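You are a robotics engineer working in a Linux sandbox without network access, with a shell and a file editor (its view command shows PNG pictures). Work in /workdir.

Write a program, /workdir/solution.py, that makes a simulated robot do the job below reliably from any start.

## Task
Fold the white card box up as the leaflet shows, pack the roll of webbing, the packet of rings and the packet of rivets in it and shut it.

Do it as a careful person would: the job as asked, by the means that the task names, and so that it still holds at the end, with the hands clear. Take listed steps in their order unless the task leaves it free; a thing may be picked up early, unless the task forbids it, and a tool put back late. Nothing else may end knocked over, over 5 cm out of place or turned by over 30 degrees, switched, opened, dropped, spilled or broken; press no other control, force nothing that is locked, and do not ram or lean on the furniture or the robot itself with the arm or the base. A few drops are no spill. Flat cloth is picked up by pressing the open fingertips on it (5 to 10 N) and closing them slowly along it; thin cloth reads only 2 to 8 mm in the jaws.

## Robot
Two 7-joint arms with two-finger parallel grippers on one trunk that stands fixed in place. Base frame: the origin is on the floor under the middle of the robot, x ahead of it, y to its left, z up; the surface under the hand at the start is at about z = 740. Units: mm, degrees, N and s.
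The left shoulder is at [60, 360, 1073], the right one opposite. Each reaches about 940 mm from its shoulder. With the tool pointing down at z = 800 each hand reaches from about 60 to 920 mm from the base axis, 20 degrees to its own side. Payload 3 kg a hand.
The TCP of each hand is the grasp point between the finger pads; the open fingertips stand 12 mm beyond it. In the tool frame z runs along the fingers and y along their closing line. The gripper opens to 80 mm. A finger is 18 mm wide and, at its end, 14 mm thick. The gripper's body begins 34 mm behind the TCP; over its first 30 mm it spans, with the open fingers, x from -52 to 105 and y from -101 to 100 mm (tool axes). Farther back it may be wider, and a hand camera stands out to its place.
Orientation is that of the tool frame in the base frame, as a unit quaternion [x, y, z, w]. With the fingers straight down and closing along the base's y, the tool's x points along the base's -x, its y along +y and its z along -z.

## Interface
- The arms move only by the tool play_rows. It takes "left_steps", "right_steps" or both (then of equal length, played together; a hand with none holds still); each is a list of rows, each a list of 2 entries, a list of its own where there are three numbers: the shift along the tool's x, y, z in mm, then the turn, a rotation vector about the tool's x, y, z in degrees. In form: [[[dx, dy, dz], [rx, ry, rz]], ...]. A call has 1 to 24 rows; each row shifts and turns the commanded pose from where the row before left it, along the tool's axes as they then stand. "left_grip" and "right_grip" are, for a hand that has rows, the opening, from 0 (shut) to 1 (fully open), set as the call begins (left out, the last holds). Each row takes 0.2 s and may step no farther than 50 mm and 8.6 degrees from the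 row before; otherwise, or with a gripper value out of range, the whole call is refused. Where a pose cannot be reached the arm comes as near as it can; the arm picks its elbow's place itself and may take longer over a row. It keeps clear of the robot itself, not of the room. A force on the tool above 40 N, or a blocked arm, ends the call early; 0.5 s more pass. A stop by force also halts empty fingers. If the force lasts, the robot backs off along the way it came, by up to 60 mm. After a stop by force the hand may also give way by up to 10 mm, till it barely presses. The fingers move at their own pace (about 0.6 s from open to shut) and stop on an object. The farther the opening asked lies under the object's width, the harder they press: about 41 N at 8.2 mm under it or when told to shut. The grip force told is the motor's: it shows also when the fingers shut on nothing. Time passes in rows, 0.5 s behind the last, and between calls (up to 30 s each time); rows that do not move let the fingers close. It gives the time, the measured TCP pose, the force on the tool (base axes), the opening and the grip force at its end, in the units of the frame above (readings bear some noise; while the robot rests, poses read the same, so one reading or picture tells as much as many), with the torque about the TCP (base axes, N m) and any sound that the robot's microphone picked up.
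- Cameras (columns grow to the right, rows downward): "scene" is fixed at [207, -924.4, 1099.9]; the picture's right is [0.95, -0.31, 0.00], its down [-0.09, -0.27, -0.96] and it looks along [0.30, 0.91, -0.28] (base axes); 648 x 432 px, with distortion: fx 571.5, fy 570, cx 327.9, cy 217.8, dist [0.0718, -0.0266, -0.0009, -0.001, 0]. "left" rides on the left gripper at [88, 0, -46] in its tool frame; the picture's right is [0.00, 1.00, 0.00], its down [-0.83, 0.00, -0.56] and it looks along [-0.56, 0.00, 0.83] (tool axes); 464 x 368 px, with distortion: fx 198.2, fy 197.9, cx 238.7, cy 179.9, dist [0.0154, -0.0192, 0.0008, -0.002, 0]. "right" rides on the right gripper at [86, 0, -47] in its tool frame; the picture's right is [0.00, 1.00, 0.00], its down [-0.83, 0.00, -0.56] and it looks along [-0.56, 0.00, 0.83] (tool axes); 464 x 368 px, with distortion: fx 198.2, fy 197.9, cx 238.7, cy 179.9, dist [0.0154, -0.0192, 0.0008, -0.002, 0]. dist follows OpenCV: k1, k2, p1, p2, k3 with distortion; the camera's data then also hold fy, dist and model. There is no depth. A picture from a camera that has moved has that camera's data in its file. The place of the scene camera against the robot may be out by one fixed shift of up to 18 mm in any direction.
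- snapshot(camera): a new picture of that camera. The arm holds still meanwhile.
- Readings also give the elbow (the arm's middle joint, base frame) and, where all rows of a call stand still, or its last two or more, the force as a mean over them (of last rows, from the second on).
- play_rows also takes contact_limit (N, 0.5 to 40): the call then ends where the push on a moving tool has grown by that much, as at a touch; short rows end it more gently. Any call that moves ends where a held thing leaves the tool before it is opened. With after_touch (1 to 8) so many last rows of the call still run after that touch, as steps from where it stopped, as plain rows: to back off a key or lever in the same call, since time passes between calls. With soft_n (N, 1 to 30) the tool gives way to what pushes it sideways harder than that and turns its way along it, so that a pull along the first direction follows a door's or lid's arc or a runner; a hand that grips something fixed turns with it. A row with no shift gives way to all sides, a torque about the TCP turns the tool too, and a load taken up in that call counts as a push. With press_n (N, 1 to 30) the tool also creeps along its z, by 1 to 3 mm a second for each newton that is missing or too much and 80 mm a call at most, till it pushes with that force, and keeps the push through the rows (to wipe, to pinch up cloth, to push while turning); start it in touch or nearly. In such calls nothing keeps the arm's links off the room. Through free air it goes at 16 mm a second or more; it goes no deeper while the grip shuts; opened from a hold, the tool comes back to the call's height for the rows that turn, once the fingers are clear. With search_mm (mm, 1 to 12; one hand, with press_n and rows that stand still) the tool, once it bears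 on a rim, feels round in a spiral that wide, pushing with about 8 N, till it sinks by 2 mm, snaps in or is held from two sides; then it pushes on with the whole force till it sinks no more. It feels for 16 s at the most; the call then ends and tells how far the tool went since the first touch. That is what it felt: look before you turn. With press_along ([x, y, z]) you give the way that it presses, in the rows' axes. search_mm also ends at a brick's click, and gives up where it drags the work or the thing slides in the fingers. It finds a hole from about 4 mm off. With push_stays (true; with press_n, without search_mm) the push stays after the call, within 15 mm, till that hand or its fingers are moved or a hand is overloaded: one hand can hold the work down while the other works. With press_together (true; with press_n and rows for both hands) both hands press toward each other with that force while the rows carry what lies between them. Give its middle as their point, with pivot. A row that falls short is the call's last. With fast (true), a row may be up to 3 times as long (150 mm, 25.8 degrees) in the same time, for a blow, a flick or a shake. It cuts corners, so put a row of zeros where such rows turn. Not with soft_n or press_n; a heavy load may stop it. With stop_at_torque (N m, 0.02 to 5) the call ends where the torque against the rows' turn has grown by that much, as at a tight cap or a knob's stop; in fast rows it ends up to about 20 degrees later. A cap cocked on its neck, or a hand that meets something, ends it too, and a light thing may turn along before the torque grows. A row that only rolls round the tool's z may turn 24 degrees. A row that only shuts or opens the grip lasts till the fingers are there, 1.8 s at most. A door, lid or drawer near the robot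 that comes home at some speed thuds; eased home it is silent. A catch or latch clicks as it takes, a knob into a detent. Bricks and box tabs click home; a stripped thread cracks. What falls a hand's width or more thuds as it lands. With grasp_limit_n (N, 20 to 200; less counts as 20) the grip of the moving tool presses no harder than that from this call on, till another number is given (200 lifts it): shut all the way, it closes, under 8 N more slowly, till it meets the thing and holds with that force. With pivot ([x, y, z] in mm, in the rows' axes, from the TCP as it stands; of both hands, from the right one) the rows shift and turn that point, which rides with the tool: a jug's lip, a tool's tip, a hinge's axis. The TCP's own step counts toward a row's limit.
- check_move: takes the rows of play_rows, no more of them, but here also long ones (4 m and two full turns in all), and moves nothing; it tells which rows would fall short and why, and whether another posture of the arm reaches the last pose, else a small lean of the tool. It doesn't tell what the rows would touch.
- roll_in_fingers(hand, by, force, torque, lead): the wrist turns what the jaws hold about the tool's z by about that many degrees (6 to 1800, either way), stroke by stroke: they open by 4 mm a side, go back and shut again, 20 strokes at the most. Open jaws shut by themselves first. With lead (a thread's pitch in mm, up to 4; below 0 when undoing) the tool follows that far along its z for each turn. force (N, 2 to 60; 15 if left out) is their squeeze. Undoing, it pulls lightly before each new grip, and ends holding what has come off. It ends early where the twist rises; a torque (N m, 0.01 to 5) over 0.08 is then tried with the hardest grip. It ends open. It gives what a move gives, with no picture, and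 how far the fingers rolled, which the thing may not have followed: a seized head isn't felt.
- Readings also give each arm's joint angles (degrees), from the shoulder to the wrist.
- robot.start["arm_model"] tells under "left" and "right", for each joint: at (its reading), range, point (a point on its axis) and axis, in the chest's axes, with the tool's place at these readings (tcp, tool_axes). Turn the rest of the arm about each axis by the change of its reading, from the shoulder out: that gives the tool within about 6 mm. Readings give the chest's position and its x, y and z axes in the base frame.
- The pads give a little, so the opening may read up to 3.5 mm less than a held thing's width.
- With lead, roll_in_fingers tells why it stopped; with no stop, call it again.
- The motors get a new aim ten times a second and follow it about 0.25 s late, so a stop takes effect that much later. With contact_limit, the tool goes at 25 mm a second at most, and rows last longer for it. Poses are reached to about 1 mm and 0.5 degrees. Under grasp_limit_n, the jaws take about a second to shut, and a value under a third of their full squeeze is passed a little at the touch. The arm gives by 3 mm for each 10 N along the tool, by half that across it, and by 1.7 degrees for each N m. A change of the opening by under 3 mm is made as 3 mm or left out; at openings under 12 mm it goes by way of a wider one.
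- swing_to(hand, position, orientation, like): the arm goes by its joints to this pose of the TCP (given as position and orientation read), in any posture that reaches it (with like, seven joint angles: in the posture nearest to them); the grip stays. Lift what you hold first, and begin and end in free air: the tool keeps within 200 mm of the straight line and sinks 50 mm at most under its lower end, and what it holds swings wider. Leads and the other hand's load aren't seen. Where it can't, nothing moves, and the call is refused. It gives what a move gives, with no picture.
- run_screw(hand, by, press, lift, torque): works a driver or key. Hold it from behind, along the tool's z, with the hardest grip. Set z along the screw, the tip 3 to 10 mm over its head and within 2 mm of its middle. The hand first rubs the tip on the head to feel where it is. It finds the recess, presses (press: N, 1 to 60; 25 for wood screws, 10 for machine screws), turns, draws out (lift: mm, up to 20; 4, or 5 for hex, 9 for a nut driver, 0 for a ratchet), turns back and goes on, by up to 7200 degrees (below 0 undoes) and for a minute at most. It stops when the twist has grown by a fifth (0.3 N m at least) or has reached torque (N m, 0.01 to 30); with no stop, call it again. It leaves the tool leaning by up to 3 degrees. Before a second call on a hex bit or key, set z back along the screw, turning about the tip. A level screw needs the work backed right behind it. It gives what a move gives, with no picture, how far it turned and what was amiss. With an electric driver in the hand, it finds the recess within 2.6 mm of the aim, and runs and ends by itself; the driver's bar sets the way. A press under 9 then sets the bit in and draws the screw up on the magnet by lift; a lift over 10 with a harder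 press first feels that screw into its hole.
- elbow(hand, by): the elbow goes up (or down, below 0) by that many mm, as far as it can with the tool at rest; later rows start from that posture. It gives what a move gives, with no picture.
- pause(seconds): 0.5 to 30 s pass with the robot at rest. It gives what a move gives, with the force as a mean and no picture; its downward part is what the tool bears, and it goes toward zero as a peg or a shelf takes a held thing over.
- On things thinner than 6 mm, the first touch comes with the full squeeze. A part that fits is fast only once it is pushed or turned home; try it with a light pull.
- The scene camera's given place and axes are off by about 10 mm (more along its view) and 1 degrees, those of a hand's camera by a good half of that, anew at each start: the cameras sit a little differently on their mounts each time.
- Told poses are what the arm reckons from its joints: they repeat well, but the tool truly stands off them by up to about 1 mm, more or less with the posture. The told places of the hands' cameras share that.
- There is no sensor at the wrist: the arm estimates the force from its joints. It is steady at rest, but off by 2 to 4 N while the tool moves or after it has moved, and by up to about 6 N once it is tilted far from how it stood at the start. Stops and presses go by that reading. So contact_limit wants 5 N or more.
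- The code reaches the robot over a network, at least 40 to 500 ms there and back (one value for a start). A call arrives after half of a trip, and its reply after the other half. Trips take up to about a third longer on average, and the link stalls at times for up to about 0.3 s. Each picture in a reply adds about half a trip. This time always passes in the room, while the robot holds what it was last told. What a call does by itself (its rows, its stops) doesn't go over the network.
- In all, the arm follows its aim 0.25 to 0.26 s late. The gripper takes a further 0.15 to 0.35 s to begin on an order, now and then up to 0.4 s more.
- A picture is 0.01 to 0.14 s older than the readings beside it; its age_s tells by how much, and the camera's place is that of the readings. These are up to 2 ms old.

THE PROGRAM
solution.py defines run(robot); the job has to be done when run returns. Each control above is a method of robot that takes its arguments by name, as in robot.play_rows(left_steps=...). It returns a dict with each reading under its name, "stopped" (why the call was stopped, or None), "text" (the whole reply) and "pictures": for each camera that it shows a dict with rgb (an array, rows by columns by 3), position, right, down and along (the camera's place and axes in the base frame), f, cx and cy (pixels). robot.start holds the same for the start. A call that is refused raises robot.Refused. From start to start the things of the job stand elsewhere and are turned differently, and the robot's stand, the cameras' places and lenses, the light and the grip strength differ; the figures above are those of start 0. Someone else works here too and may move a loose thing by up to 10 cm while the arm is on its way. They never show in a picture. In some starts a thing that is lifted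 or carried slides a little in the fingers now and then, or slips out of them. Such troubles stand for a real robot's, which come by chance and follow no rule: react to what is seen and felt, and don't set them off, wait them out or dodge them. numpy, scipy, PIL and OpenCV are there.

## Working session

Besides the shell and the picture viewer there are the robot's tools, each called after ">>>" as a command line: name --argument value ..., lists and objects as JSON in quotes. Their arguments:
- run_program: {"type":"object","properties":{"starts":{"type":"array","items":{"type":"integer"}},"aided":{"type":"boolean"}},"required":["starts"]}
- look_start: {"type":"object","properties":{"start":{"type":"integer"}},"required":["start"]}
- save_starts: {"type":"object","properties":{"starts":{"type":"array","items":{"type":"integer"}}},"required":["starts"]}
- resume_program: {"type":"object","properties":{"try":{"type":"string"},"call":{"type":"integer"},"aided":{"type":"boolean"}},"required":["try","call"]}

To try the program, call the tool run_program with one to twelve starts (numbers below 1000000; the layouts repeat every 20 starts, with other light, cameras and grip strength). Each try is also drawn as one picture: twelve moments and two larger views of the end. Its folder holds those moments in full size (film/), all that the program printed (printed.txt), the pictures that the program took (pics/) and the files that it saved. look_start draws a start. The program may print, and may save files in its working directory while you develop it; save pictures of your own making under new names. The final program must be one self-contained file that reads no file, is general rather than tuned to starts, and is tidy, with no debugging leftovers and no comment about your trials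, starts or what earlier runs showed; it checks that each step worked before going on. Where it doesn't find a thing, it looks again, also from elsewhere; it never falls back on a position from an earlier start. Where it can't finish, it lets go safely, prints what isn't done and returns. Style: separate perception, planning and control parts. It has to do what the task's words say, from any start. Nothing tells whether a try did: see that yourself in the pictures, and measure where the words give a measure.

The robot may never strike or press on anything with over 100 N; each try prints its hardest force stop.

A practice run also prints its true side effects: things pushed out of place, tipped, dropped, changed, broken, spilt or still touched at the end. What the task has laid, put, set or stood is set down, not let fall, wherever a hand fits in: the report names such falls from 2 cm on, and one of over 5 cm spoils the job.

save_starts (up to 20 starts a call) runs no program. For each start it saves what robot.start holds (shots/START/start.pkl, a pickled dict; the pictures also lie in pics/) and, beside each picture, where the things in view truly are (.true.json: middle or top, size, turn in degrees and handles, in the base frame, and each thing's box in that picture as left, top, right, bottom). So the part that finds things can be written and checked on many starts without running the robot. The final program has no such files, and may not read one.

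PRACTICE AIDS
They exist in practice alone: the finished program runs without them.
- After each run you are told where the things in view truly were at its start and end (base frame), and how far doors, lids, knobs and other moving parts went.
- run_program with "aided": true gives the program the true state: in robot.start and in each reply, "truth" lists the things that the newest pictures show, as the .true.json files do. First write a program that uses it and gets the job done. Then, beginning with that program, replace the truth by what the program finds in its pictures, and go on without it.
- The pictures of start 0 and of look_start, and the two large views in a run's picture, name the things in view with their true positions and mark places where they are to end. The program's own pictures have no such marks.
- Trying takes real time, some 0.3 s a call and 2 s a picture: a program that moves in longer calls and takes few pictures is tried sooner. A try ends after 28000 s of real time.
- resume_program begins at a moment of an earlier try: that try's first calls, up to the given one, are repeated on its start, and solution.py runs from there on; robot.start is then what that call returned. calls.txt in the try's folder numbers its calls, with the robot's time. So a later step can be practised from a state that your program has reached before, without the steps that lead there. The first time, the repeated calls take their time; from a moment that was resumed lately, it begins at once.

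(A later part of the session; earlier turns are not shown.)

```bash
cd /workdir; ls runs | tr '\n' ' '; for d in runs/035_start0 runs/036_start0 runs/037_start0 runs/038_start0; do echo; echo "== $d"; cut -c1-170 $d/printed.txt | head -70; done
```

```text
002_start0 003_start0 004_start0 005_start0 006_start0 007_start0 008_start0 009_start0 010_start0 011_start0 012_start0 013_start0 014_start0 015_start0 016_start0 017_start0 018_start0 019_start0 020_start0 021_start0 022_start0 023_start0 024_start0 025_start0 026_start0 027_start0 028_start0 029_start0 030_start0 031_start0 032_start0 033_start0 034_start0 035_start0 036_start0 037_start0 038_start0 039_start0 040_start0 041_start0 042_start0 043_start0 044_start0 045_start0 046_start0 047_start0 048_start0 049_start0 050_start0 051_start19 051_start4 051_start5 052_start19 052_start4 052_start5 
== runs/035_start0
[4] hold t=9 L: d[ 0.  -1.6  7.2] F[-1.2  0.7 16.8] g70.0 F: d[ 0.  -0.4  0.4] F[-2.5 -0.4  0.9] g80.0  
bite dz 0.48 z0 1.39 dr -2.3 f [ 7.3  0.3 -1.4] left [ 4.  -2.5  3.7]
    bitten rs=23 [([490.0, -50.0, 741.0], -1.0, 0)]
[15] fold t=40 L: d[-1.4 -1.8  7.2] F[-3.4 -0.8 14.9] g70.0 F: d[ 4.  -0.3 11.2] F[ 4.2 -3.4 21.9] g0.0  
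    peak rbe=-54 rfe=-49 rs=154 [([490.0, -50.0, 741.0], -1.0, 0)]
    rest rbe=-26 rfe=-23 rs=86 [([490.0, -50.0, 741.0], -1.0, 0)]
[25] hold t=61 L: d[-0.7  0.7  0.1] F[ 0.1 -0.7  0.6] g0.0 F: d[2.6 0.5 7.6] F[ 1.2 -0.7 15.4] g70.0  
bite dz 0.01 z0 1.07 dr -1.5 f [-8.8  0.6  1.5] left [-4.9  1.2  1.8]
    bitten ls=22 rbe=-26 rfe=-23 rs=86 [([492.0, -50.0, 741.0], -1.0, 0)]
[35] fold t=87 L: d[-3.2  0.2  8.8] F[-14.4   3.4  20.6] g0.0 F: d[3.3 0.5 7.7] F[ 4.7  1.7 12.1] g70.2  
    peak lbe=-48 lfe=-54 ls=154 rbe=-26 rfe=-23 rs=86 [([492.0, -49.0, 741.0], -2.0, 0)]
    rest lbe=-23 lfe=-26 ls=85 rbe=-26 rfe=-23 rs=86 [([492.0, -49.0, 741.0], -2.0, 0)]
    sides lbe=-23 rbe=-26 rfe=-23 [([491.0, -49.0, 741.0], -2.0, 0)]
MARK sides 42
[44] hold t=103 L: d[ 1.9 -0.5  7.6] F[ 0.1  1.1 16.1] g80.0 F: d[-1.  -0.7  0.9] F[-1.7  0.6 -0.1] g70.2  
[47] ear t=113 L: d[ 2.  -0.5  7.6] F[-0.7  1.7 18.6] g80.0 F: d[-0.6 -0.   0.5] F[-3.5 -0.9 -0.8] g80.0  
    swept lbe=-23 ls=85 rbe=-26 rfe=159 rs=82 [([491.0, -49.0, 741.0], -2.0, 0)]
    rest lbe=-23 ls=85 rbe=-26 rfe=88 rs=82 [([491.0, -49.0, 741.0], -2.0, 0)]
[53] ear t=129 L: d[ 2.  -0.6  7.6] F[-0.5  1.4 18.4] g80.0 F: d[-0.7 -0.2  0.5] F[-1.4  1.3 -0.1] g80.0  
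    swept lbe=-23 lfe=161 ls=82 rbe=-26 rs=82 [([491.0, -49.0, 741.0], -2.0, 0)]
    rest lbe=-23 lfe=89 ls=82 rbe=-26 rs=82 [([491.0, -49.0, 741.0], -2.0, 0)]
[61] hold t=146 L: d[-0.6  0.1  0.1] F[-0.7  0.1  0.3] g80.0 F: d[1.1 0.7 7.8] F[-3.7 -1.1 18.4] g80.0  
[65] ear t=161 L: d[-0.7 -0.   0.5] F[ 0.1 -1.2 -0.8] g80.0 F: d[1.2 0.8 7.8] F[-3.2 -0.6 17.7] g80.0  
    swept lfe=89 ls=82 rbe=158 rfe=88 rs=83 [([491.0, -49.0, 741.0], -2.0, 0)]
    rest lfe=89 ls=82 rbe=88 rfe=88 rs=82 [([491.0, -49.0, 741.0], -2.0, 0)]
[71] ear t=177 L: d[-0.3  0.8  0.1] F[-0.2  0.   0.7] g80.0 F: d[1.1 0.8 7.8] F[-0.4  1.  16.9] g80.0  
    swept lbe=160 lfe=89 ls=82 rbe=88 rfe=88 rs=82 [([491.0, -49.0, 741.0], -2.0, 0)]
    rest lbe=89 lfe=89 ls=82 rbe=88 rfe=88 rs=82 [([491.0, -49.0, 741.0], -2.0, 0)]
    ears lfe=89 rbe=88 rfe=88 [([490.0, -49.0, 742.0], -2.0, 0)]
MARK ears 77

== runs/036_start0
[3] hold t=196 L: d[ 1.9 -0.3  7.3] F[-1.6  0.9 18.1] g79.6 F: d[-0.3  0.1  0.1] F[-1.6 -0.4  1.2] g80.0  
bite dz 0.28 z0 0.30 dr -1.1 f [ -3.8 -11.6   4.7] left [-0.4 -2.9  3.6]
    bitten iw=22 lbe=89 lfe=89 rbe=88 rs=82 wt=3 [([490.0, -48.0, 741.0], -2.0, 0)]
[15] p1 t=225 L: d[2.7 1.4 7.4] F[-1.1  4.  18.6] g79.6 F: d[-0.6 -0.4  0. ] F[-3.  -2.1  0.6] g55.8  
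     fw=26 iw=47 lbe=89 lfe=89 rbe=88 rfe=88 wt=15 [([491.0, -48.0, 742.0], -2.0, 0)]
[17] p2 t=231 L: d[2.7 1.2 7.3] F[-0.9  3.9 18.2] g79.6 F: d[-0.4  0.6  1. ] F[-2.8  0.   2.4] g56.0  
     fw=76 iw=86 lbe=89 lfe=89 ls=82 rbe=88 rfe=88 wt=17 [([491.0, -48.0, 741.0], -2.0, 0)]
[19] p3 t=233 L: d[2.7 1.2 7.3] F[-1.   3.5 18.2] g79.6 F: d[-0.7 -0.1  3.4] F[-3.8 -0.3  7.4] g56.0  
    (79, 195) fw=80 iw=90 lbe=89 lfe=91 ls=82 rbe=88 rfe=90 rs=82 wt=17 [([491.0, -48.0, 741.0], -2.0, 0)]
[21] p3 t=235 L: d[2.7 1.1 7.3] F[-1.   3.7 18.3] g79.6 F: d[-0.3  0.6  2.3] F[-4.2 -0.5  5.5] g56.0  
    (83, 210) fw=85 iw=105 lbe=89 lfe=89 ls=85 rbe=88 rfe=89 rs=85 wt=16 [([491.0, -48.0, 741.0], -2.0, 0)]
[25] p5 t=240 L: d[-0.3  0.9  0.2] F[ 0.  -1.9  0.2] g80.0 F: d[-0.3  0.6  1.5] F[-2.1 -0.6  3.6] g36.0  
    (222, 23) fw=86 iw=113 lbe=89 lfe=89 ls=86 rbe=88 rfe=89 rs=86 wt=13 [([491.0, -51.0, 741.0], -2.0, 0)]
[27] p5 t=242 L: d[-0.4  0.9  0.3] F[-0.3 -1.5  0.4] g80.0 F: d[-0.3 -0.3  1.8] F[-2.9 -0.2  5.3] g21.0  
    (235, 20) fw=90 iw=126 lbe=89 lfe=90 ls=86 rbe=88 rfe=90 rs=86 wt=13 [([491.0, -50.0, 741.0], -2.0, 0)]
[29] p5 t=245 L: d[-0.5  0.8  0.4] F[-0.3 -1.9  0.5] g80.0 F: d[-0.3 -0.4  5.5] F[-5.5 -1.2 15.4] g18.4  
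    (248, 18) fw=90 iw=128 lbe=89 lfe=90 ls=86 rbe=88 rfe=90 rs=86 wt=19 [([491.0, -50.0, 741.0], -2.0, 0)]
[31] p5 t=247 L: d[-0.7  0.8  0.5] F[-0.1 -1.8  0.1] g80.0 F: d[-0.1 -0.3  8. ] F[-7.1 -3.6 22.6] g16.8  
    (260, 14) fw=90 iw=126 lbe=89 lfe=90 ls=87 rbe=88 rfe=90 rs=87 wt=32 [([491.0, -50.0, 741.0], -2.0, 0)]
[33] p5 t=249 L: d[-0.6  0.8  0.5] F[-0.1 -1.9  0.2] g80.0 F: d[ 0.8 -0.8  7.9] F[-4.  -3.7 22.1] g11.2  
    (270, 10) fw=90 iw=122 lbe=89 lfe=90 ls=87 rbe=88 rfe=90 rs=87 wt=53 [([491.0, -50.0, 741.0], -2.0, 0)]
    rest fw=87 iw=105 lbe=89 lfe=89 ls=88 l=2 rbe=88 rfe=89 rs=88 wt=35 [([488.0, -65.0, 803.0], -2.0, 13)]
MARK front 37

== runs/037_start0
     fw=90 iw=126 lbe=89 lfe=90 ls=86 rbe=88 rfe=90 rs=86 wt=13 [([491.0, -50.0, 741.0], -2.0, 0)]
[2] 26,33 t=245 L: d[ 0.1 -0.1  0. ] F[-0.4 -1.6  0.2] g80.0 F: d[-0.6 -0.3 -0.6] F[-1.3  1.6  3.3] g26.2  
     fw=90 iw=128 lbe=89 lfe=90 ls=86 rbe=88 rfe=90 rs=86 wt=13 [([491.0, -50.0, 741.0], -2.0, 0)]
[4] 28,14 t=249 L: d[ 0.  -0.1  0. ] F[-0.1 -1.1  0.4] g80.0 F: d[-0.  -1.2 -0.6] F[-3.4  0.1  8.7] g29.6  
     fw=90 iw=129 lbe=89 lfe=90 ls=87 rbe=88 rfe=90 rs=87 wt=21 [([491.0, -52.0, 742.0], -2.0, 0)]
[6] 20,13 t=252 L: d[ 0.  -0.1  0. ] F[ 0.6 -0.7 -0.5] g80.0 F: d[-0.4 -0.6  0.1] F[-3.7  1.7  7.9] g27.8  
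     fw=90 iw=129 lbe=89 lfe=90 ls=87 l=-1 rbe=88 rfe=90 rs=87 wt=24 [([491.0, -54.0, 745.0], -2.0, 2)]
[8] 14,13 t=254 L: d[ 0.  -0.1  0. ] F[ 0.4 -0.8 -0.5] g80.0 F: d[-0.1 -0.8 -0.1] F[-2.1  0.8  6.6] g25.8  
     fw=90 iw=128 lbe=89 lfe=90 ls=88 l=-1 rbe=88 rfe=90 rs=88 wt=29 [([490.0, -55.0, 750.0], -2.0, 6)]
[10] 10,13 t=257 L: d[ 0.  -0.1  0. ] F[ 0.5 -0.8 -0.4] g80.0 F: d[ 0.  -1.3 -0.6] F[-2.6 -0.1  7.6] g23.6  
     fw=90 iw=127 lbe=89 lfe=90 ls=88 l=-1 rfe=90 rs=88 wt=35 [([491.0, -55.0, 754.0], -2.0, 9)]
[12] 10,13 t=259 L: d[0.1 0.  0. ] F[ 0.4 -0.8 -0.5] g80.0 F: d[-0.5 -1.  -1.5] F[-1.5  0.7  3.9] g9.0  
     fw=91 iw=122 lbe=89 lfe=90 ls=88 rbe=88 rfe=90 rs=88 wt=57 [([490.0, -51.0, 742.0], -2.0, 0)]
[16] 10,13 t=262 L: d[ 0.1 -0.1  0. ] F[ 0.5 -0.8 -0.8] g80.0 F: d[-0.5 -0.7 -1.5] F[-0.8  1.3  4.2] g12.2  
     fw=90 iw=120 lbe=89 lfe=90 ls=88 rbe=88 rfe=90 rs=88 wt=56 [([490.0, -52.0, 741.0], -2.0, 0)]
[18] 10,8 t=265 L: d[-0.1 -0.1  0.1] F[ 0.5 -1.  -0.7] g80.0 F: d[-0.3 -0.6  3.2] F[-3.6 -1.8 13.7] g12.4  
     fw=90 iw=119 lbe=89 lfe=90 ls=88 rbe=88 rfe=90 rs=88 wt=56 [([490.0, -52.0, 741.0], -2.0, 0)]
[20] 10,4 t=267 L: d[-0.3 -0.1  0.2] F[ 0.3 -0.9 -0.7] g80.0 F: d[ 0.1 -0.1  6.9] F[-7.2 -2.  24.6] g13.0  
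     fw=90 iw=112 lbe=89 lfe=90 ls=88 rbe=88 rfe=90 rs=88 wt=62 [([491.0, -52.0, 742.0], -2.0, 0)]
[22] 10,0 t=270 L: d[-0.4  0.   0.2] F[ 0.6 -1.  -0.7] g80.0 F: d[ 0.3 -0.4  9.9] F[-6.9 -1.4 31.6] g13.2  
     fw=90 iw=106 lbe=89 lfe=90 ls=88 rbe=88 rfe=90 rs=88 wt=70 [([491.0, -52.0, 742.0], -2.0, 0)]
[24] 10,12 t=272 L: d[ 0.  -0.1  0. ] F[ 0.6 -0.9 -0.6] g80.0 F: d[-0.3 -0.5 -1.4] F[-3.   1.   3.4] g12.4  
     fw=90 iw=110 lbe=89 lfe=90 ls=88 rbe=88 rfe=90 rs=88 wt=66 [([491.0, -52.0, 742.0], -2.0, 0)]
[26] 40,14 t=276 L: d[ 0.1 -0.1  0. ] F[ 0.4 -0.9 -0.7] g80.0 F: d[-0.4 -0.4 -1.9] F[0.1 0.8 2.8] g40.0  
     fw=87 iw=93 lbe=89 lfe=89 ls=86 rbe=88 rfe=89 rs=87 wt=46 [([490.0, -49.0, 742.0], -2.0, 0)]
[28] 70,14 t=279 L: d[ 0.1 -0.1  0. ] F[ 0.5 -0.8 -0.7] g80.0 F: d[-0.4 -1.1 -1.4] F[-1.4 -2.2  4.6] g70.0  
     fw=88 iw=77 lbe=89 lfe=89 ls=86 rbe=88 rfe=89 rs=86 wt=43 [([491.0, -45.0, 741.0], -2.0, 0)]
    rest fw=52 iw=76 lbe=88 lfe=88 ls=86 rbe=88 rfe=88 rs=86 wt=37 [([492.0, -24.0, 742.0], -2.0, 0)]

== runs/038_start0
     fw=91 iw=122 lbe=89 lfe=90 ls=88 rbe=88 rs=88 wt=57 [([490.0, -51.0, 742.0], -2.0, 0)]
[2] 10,13 t=261 L: d[0. 0. 0.] F[ 0.6 -0.9 -0.8] g80.0 F: d[ 0.3 -0.2 -0.6] F[-0.2  2.1  0.9] g16.4  
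     fw=90 iw=119 lbe=88 lfe=90 ls=88 rbe=88 rs=88 wt=50 [([490.0, -54.0, 742.0], -2.0, 0)]
   grip 2.1
[4] 10,6 t=264 L: d[-0.2 -0.1  0.1] F[ 0.5 -0.9 -0.7] g80.0 F: d[1.6 0.8 5.7] F[-0.4  0.1 18.1] g16.4  
     fw=90 iw=118 lbe=88 lfe=90 ls=88 rbe=88 rs=88 wt=52 [([490.0, -54.0, 741.0], -2.0, 0)]
   grip 2.1
[6] 10,3 t=266 L: d[-0.3 -0.1  0.1] F[ 0.4 -0.8 -0.5] g80.0 F: d[ 2.5 -0.5  8.3] F[ 0.4 -2.2 22.5] g11.6  
     fw=90 iw=120 lbe=88 lfe=90 ls=88 l=-2 rbe=88 rs=88 wt=57 [([491.0, -52.0, 748.0], -3.0, 5)]
   grip 11.4
[8] 10,0 t=269 L: d[-0.4  0.   0.2] F[ 0.5 -0.9 -0.6] g80.0 F: d[ 3.3 -0.1 11. ] F[ 0.  -2.7 30.8] g11.2  
     fw=90 iw=120 lbe=88 lfe=90 ls=88 l=-2 rbe=88 rs=88 wt=59 [([491.0, -51.0, 749.0], -3.0, 5)]
   grip 9.9
[10] 10,-2 t=271 L: d[-0.4 -0.1  0.2] F[ 0.5 -0.9 -0.8] g80.0 F: d[ 3.7  0.1 12.8] F[ 1.  -3.3 35.7] g11.0  
     fw=90 iw=118 lbe=88 lfe=90 ls=88 l=-2 rbe=88 rs=88 wt=61 [([491.0, -51.0, 749.0], -3.0, 5)]
   grip 9.3
[12] 10,-3.5 t=273 L: d[-0.4  0.   0.2] F[ 0.6 -1.  -0.8] g80.0 F: d[ 4.   0.4 12.5] F[ 0.9 -3.2 35.1] g11.2  ['heard: click, click']
     bw=-3 fw=90 iw=100 lfe=90 ls=89 l=-2 rs=89 wt=80 [([491.0, -50.0, 751.0], -3.0, 7)]
 10.3
right_joint angles: [-10.0, 32.9, 30.9, 135.0, -47.6, 22.3, 64.1]
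right_elbow: [295.1, -357.9, 1299.9]
right joints allow a turn about the tool's z of: [130.0, -290.0]
chest position: [-0.3, 0.1, 1072.9]
chest axes: [[1.0, 0.0, 0.0005], [0.0, 1.0, 0.0], [-0.0005, 0.0, 1.0]]
heard: click, click
   grip 10.3
[14] 10,-3.5 t=276 L: d[-0.4  0.   0.2] F[ 0.5 -0.8 -0.7] g80.0 F: d[ 3.8  0.9 12.5] F[ 0.1 -1.1 32.9] g10.6  
     bw=-3 fw=90 iw=100 lfe=90 ls=89 l=-2 rs=89 wt=80 [([490.0, -50.0, 751.0], -3.0, 6)]
   grip 24.8
[16] 10,12 t=279 L: d[ 0.  -0.1  0. ] F[ 0.5 -0.8 -0.7] g80.0 F: d[-0.7  0.2 -0.6] F[-2.5 -0.1  0.2] g11.6  
     fw=90 iw=99 lbe=88 lfe=90 ls=89 rbe=88 rs=89 wt=80 [([490.0, -51.0, 742.0], -2.0, 0)]
   grip 0.2
[18] 40,14 t=282 L: d[ 0.  -0.1 -0.1] F[ 0.5 -0.9 -0.7] g80.0 F: d[-0.4  0.3 -1.3] F[-1.8  0.9  0.2] g39.6  
     fw=90 iw=99 lbe=88 lfe=90 ls=89 rbe=88 rs=89 wt=80 [([490.0, -50.0, 742.0], -2.0, 0)]
   grip 0.1
[20] 70,14 t=286 L: d[0. 0. 0.] F[ 0.5 -0.8 -0.9] g80.0 F: d[-0.2  0.3 -1.7] F[-0.9 -1.3 -0.2] g69.6  
     fw=90 iw=99 lbe=88 lfe=90 ls=89 rbe=88 rs=89 wt=80 [([490.0, -49.0, 742.0], -2.0, 0)]
   grip 0.0
    rest fw=90 iw=99 lbe=88 lfe=90 ls=89 rbe=88 rs=89 wt=80 [([490.0, -49.0, 742.0], -2.0, 0)]
```

```bash
cd /workdir; for d in runs/049_start0 ; do echo; echo "== $d"; cut -c1-150 $d/printed.txt | sed 's/\[(\[/(/; s/\.0//g' | head -90; done
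```

```text
== runs/049_start0
     fw=90 iw=100 lbe=88 lfe=90 ls=89 rbe=88 rfe=90 rs=89 wt=78 box=(480, -215, 741, -15, 0)
MARK slid 9
[np.float64(0.2)] 0.9
bite dz -0.15 z0 0.60 dr 0.1 f [ 4.3 10.1  0.2] left [1.7 5.5 3.5]
    bitten lf=22 box=(479, -216, 741, -15, 0)
    peak iw=101 lf=146 box=(479, -216, 742, -15, 0)
    rest lf=81 box=(479, -216, 741, -15, 0)
MARK flap 29
[np.float64(1.8), np.float64(1.9), np.float64(0.9)] -0.29999999999999993
bite dz 0.45 z0 2.78 dr -0.9 f [11.  -3.3 -1.5] left [ 4.3 -2.8  4.8]
    bitten rbe=87 rlw=23 box=(475, -216, 742, -15, 0)
    peak rlw=159
    rest rlw=89
[np.float64(1.5), np.float64(0.7)] 0.30000000000000004
bite dz -0.12 z0 0.70 dr -1.7 f [-10.2   4.4   5.3] left [-5.1  3.5  0.2]
    bitten llw=18 box=(474, -217, 742, -16, 0)
    peak llw=161 box=(472, -215, 742, -17, 0)
    rest llw=90
    done box=(471, -215, 742, -17, 0)
MARK 73
[76] hold t=464 L: d[0.2 0.3 0.2] F[ 0.4 -0.6  0.9] g0 F: d[1.2 0.6 5. ] F[-1.8 -2.1 13.1] g75.6  
[79] grip t=472 L: d[-0.   0.4  0.3] F[0.8 0.  1.6] g2.8 F: d[1.1 0.5 4.8] F[-2.1 -2.5 14.4] g75.6  
     lf=98
[81] arc t=478 L: d[-1.   0.9  0.9] F[1.6 4.2 0.9] g2.8 F: d[0.8 0.4 4.5] F[-2.1 -0.2 13.5] g75.6  
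     l=20 lf=84 box=(471, -214, 741, -17, 0)
    rest l=5 lf=82 box=(471, -215, 741, -17, 0)
     l=6 lf=93
    (32, 12) l=10 lf=82
    (40, 22) l=14 box=(471, -214, 742, -17, 0)
    (50, 32) lfe=91 l=16 rfe=91 box=(471, -214, 742, -17, 1)
    (55, 38) bw=66 lfe=90 l=23 rfe=90 box=(471, -214, 741, -17, 0)
    (72, 38) bw=79 lbe=89 l=28 box=(471, -214, 742, -17, 0)
    (88, 38) bw=90 lbe=90 l=35 box=(471, -214, 741, -17, 0)
    (91, 50) l=51 box=(471, -214, 742, -17, 1)
[104] roll t=517 L: d[-1.3  1.6 -0.4] F[0.9 2.7 1.2] g0 F: d[0.4 0.  4.4] F[-2.4 -4.5 10.4] g75.6  
[105]  t=519 L: d[1.2 4.2 3.7] F[2.4 1.6 2.4] g0 F: d[ 0.6 -2.2  4.6] F[-3.2 -4.3  2.1] g75.6 STOP stopped in row 4 (right hand): the force on the t
    (91, 62) l=60 lf=95 box=(472, -214, 741, -17, 0)
[107] shut t=521 L: d[0.2 0.4 0.3] F[0.6 3.5 3.4] g0 F: d[0.3 0.4 0.2] F[-3.3 -1.3  3.4] g75.4  
    (88, 70) l=67 lf=87 box=(472, -215, 741, -17, 0)
[109] shut t=523 L: d[ 0.1 -0.4  0.2] F[0.6 1.  2.8] g0 F: d[0.1 0.2 0.2] F[-3.7 -2.1  3.2] g75.6  
    (88, 74) l=71 lf=96
[111] shut t=525 L: d[-0.4 -0.1 -1.3] F[0.4 0.  1. ] g0 F: d[0.2 0.7 0.2] F[-3.7 -1.   3.5] g75.6  
    (88, 77) l=75 lf=97
[113] shut t=527 L: d[ 0.1 -0.2 -0.2] F[ 0.5 -0.4  2.6] g0 F: d[0.1 0.6 0.2] F[-3.9 -0.6  3.8] g75.6  
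    (88, 80) l=78
[116] shut t=530 L: d[-0.1 -0.3  0.1] F[ 0.5 -0.6  2.8] g0 F: d[0.1 1.8 0.1] F[-2.7  0.1  0.2] g75.6  
    (89, 85) l=84 lf=95 box=(472, -217, 741, -17, 0)
[118] shut t=532 L: d[0.3 0.1 0.1] F[1.6 0.7 2.8] g0 F: d[0.2 1.9 0.1] F[-2.5  0.1  0.3] g75.6  
    (90, 90) iw=102 l=90 lf=91
[120] shut t=534 L: d[ 0.2 -0.2  0.5] F[ 0.9 -0.1  1.9] g0 F: d[0.1 1.9 0.1] F[-2.7  0.3  0.4] g75.6  
    (90, 92) l=92 lf=89
MARK shut 121
[ 0.3  3.8 51.4]
     bw=88 ls=90 l=94 lf=86 rs=90
[125] z54 t=543 L: d[ 0.7  0.7 -1.8] F[ 1.8  2.9 -0.7] g0 F: d[-0.   0.   0.5] F[-4.6 -4.7  6.5] g60.4  
     l=95 lf=85 box=(473, -216, 741, -17, 0)
[127] z51 t=546 L: d[ 0.8  0.7 -1.8] F[ 2.   2.7 -1.2] g0 F: d[ 0.3 -0.7  0.9] F[-5.1 -5.6  7.8] g60.4  
     
[129] z48 t=548 L: d[ 0.5  0.7 -1.7] F[2.9 4.2 0.3] g0 F: d[-0.2 -0.6 -0.2] F[-3.3 -6.   4.9] g60.2  
     
[131] z45 t=551 L: d[ 0.3  0.7 -1.7] F[ 3.2  3.5 -0.1] g0 F: d[ 0.5 -0.4  2.5] F[-3.3 -5.8 14.2] g60.2  
     
[133] off t=555 L: d[ 0.3 -0.7 -2. ] F[ 0.9 -1.  -0.3] g0 F: d[ 0.6 -0.1  2.4] F[-2.  -3.7 13.4] g60.2  
     llw=89
[135] off t=558 L: d[ 0.5 -0.9 -2.1] F[ 0.7 -0.9  0. ] g0 F: d[-0.4  0.6 -0.6] F[-2.3  1.3 -0.5] g60.4  
     wt=77 box=(473, -215, 741, -17, 0)
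[137] off t=561 L: d[ 0.4 -0.9 -2.1] F[ 1.  -1.1  0.9] g0 F: d[-0.4  0.3 -1.5] F[-2.4  0.3  0.5] g60.4  
     
    end rbe=90
```

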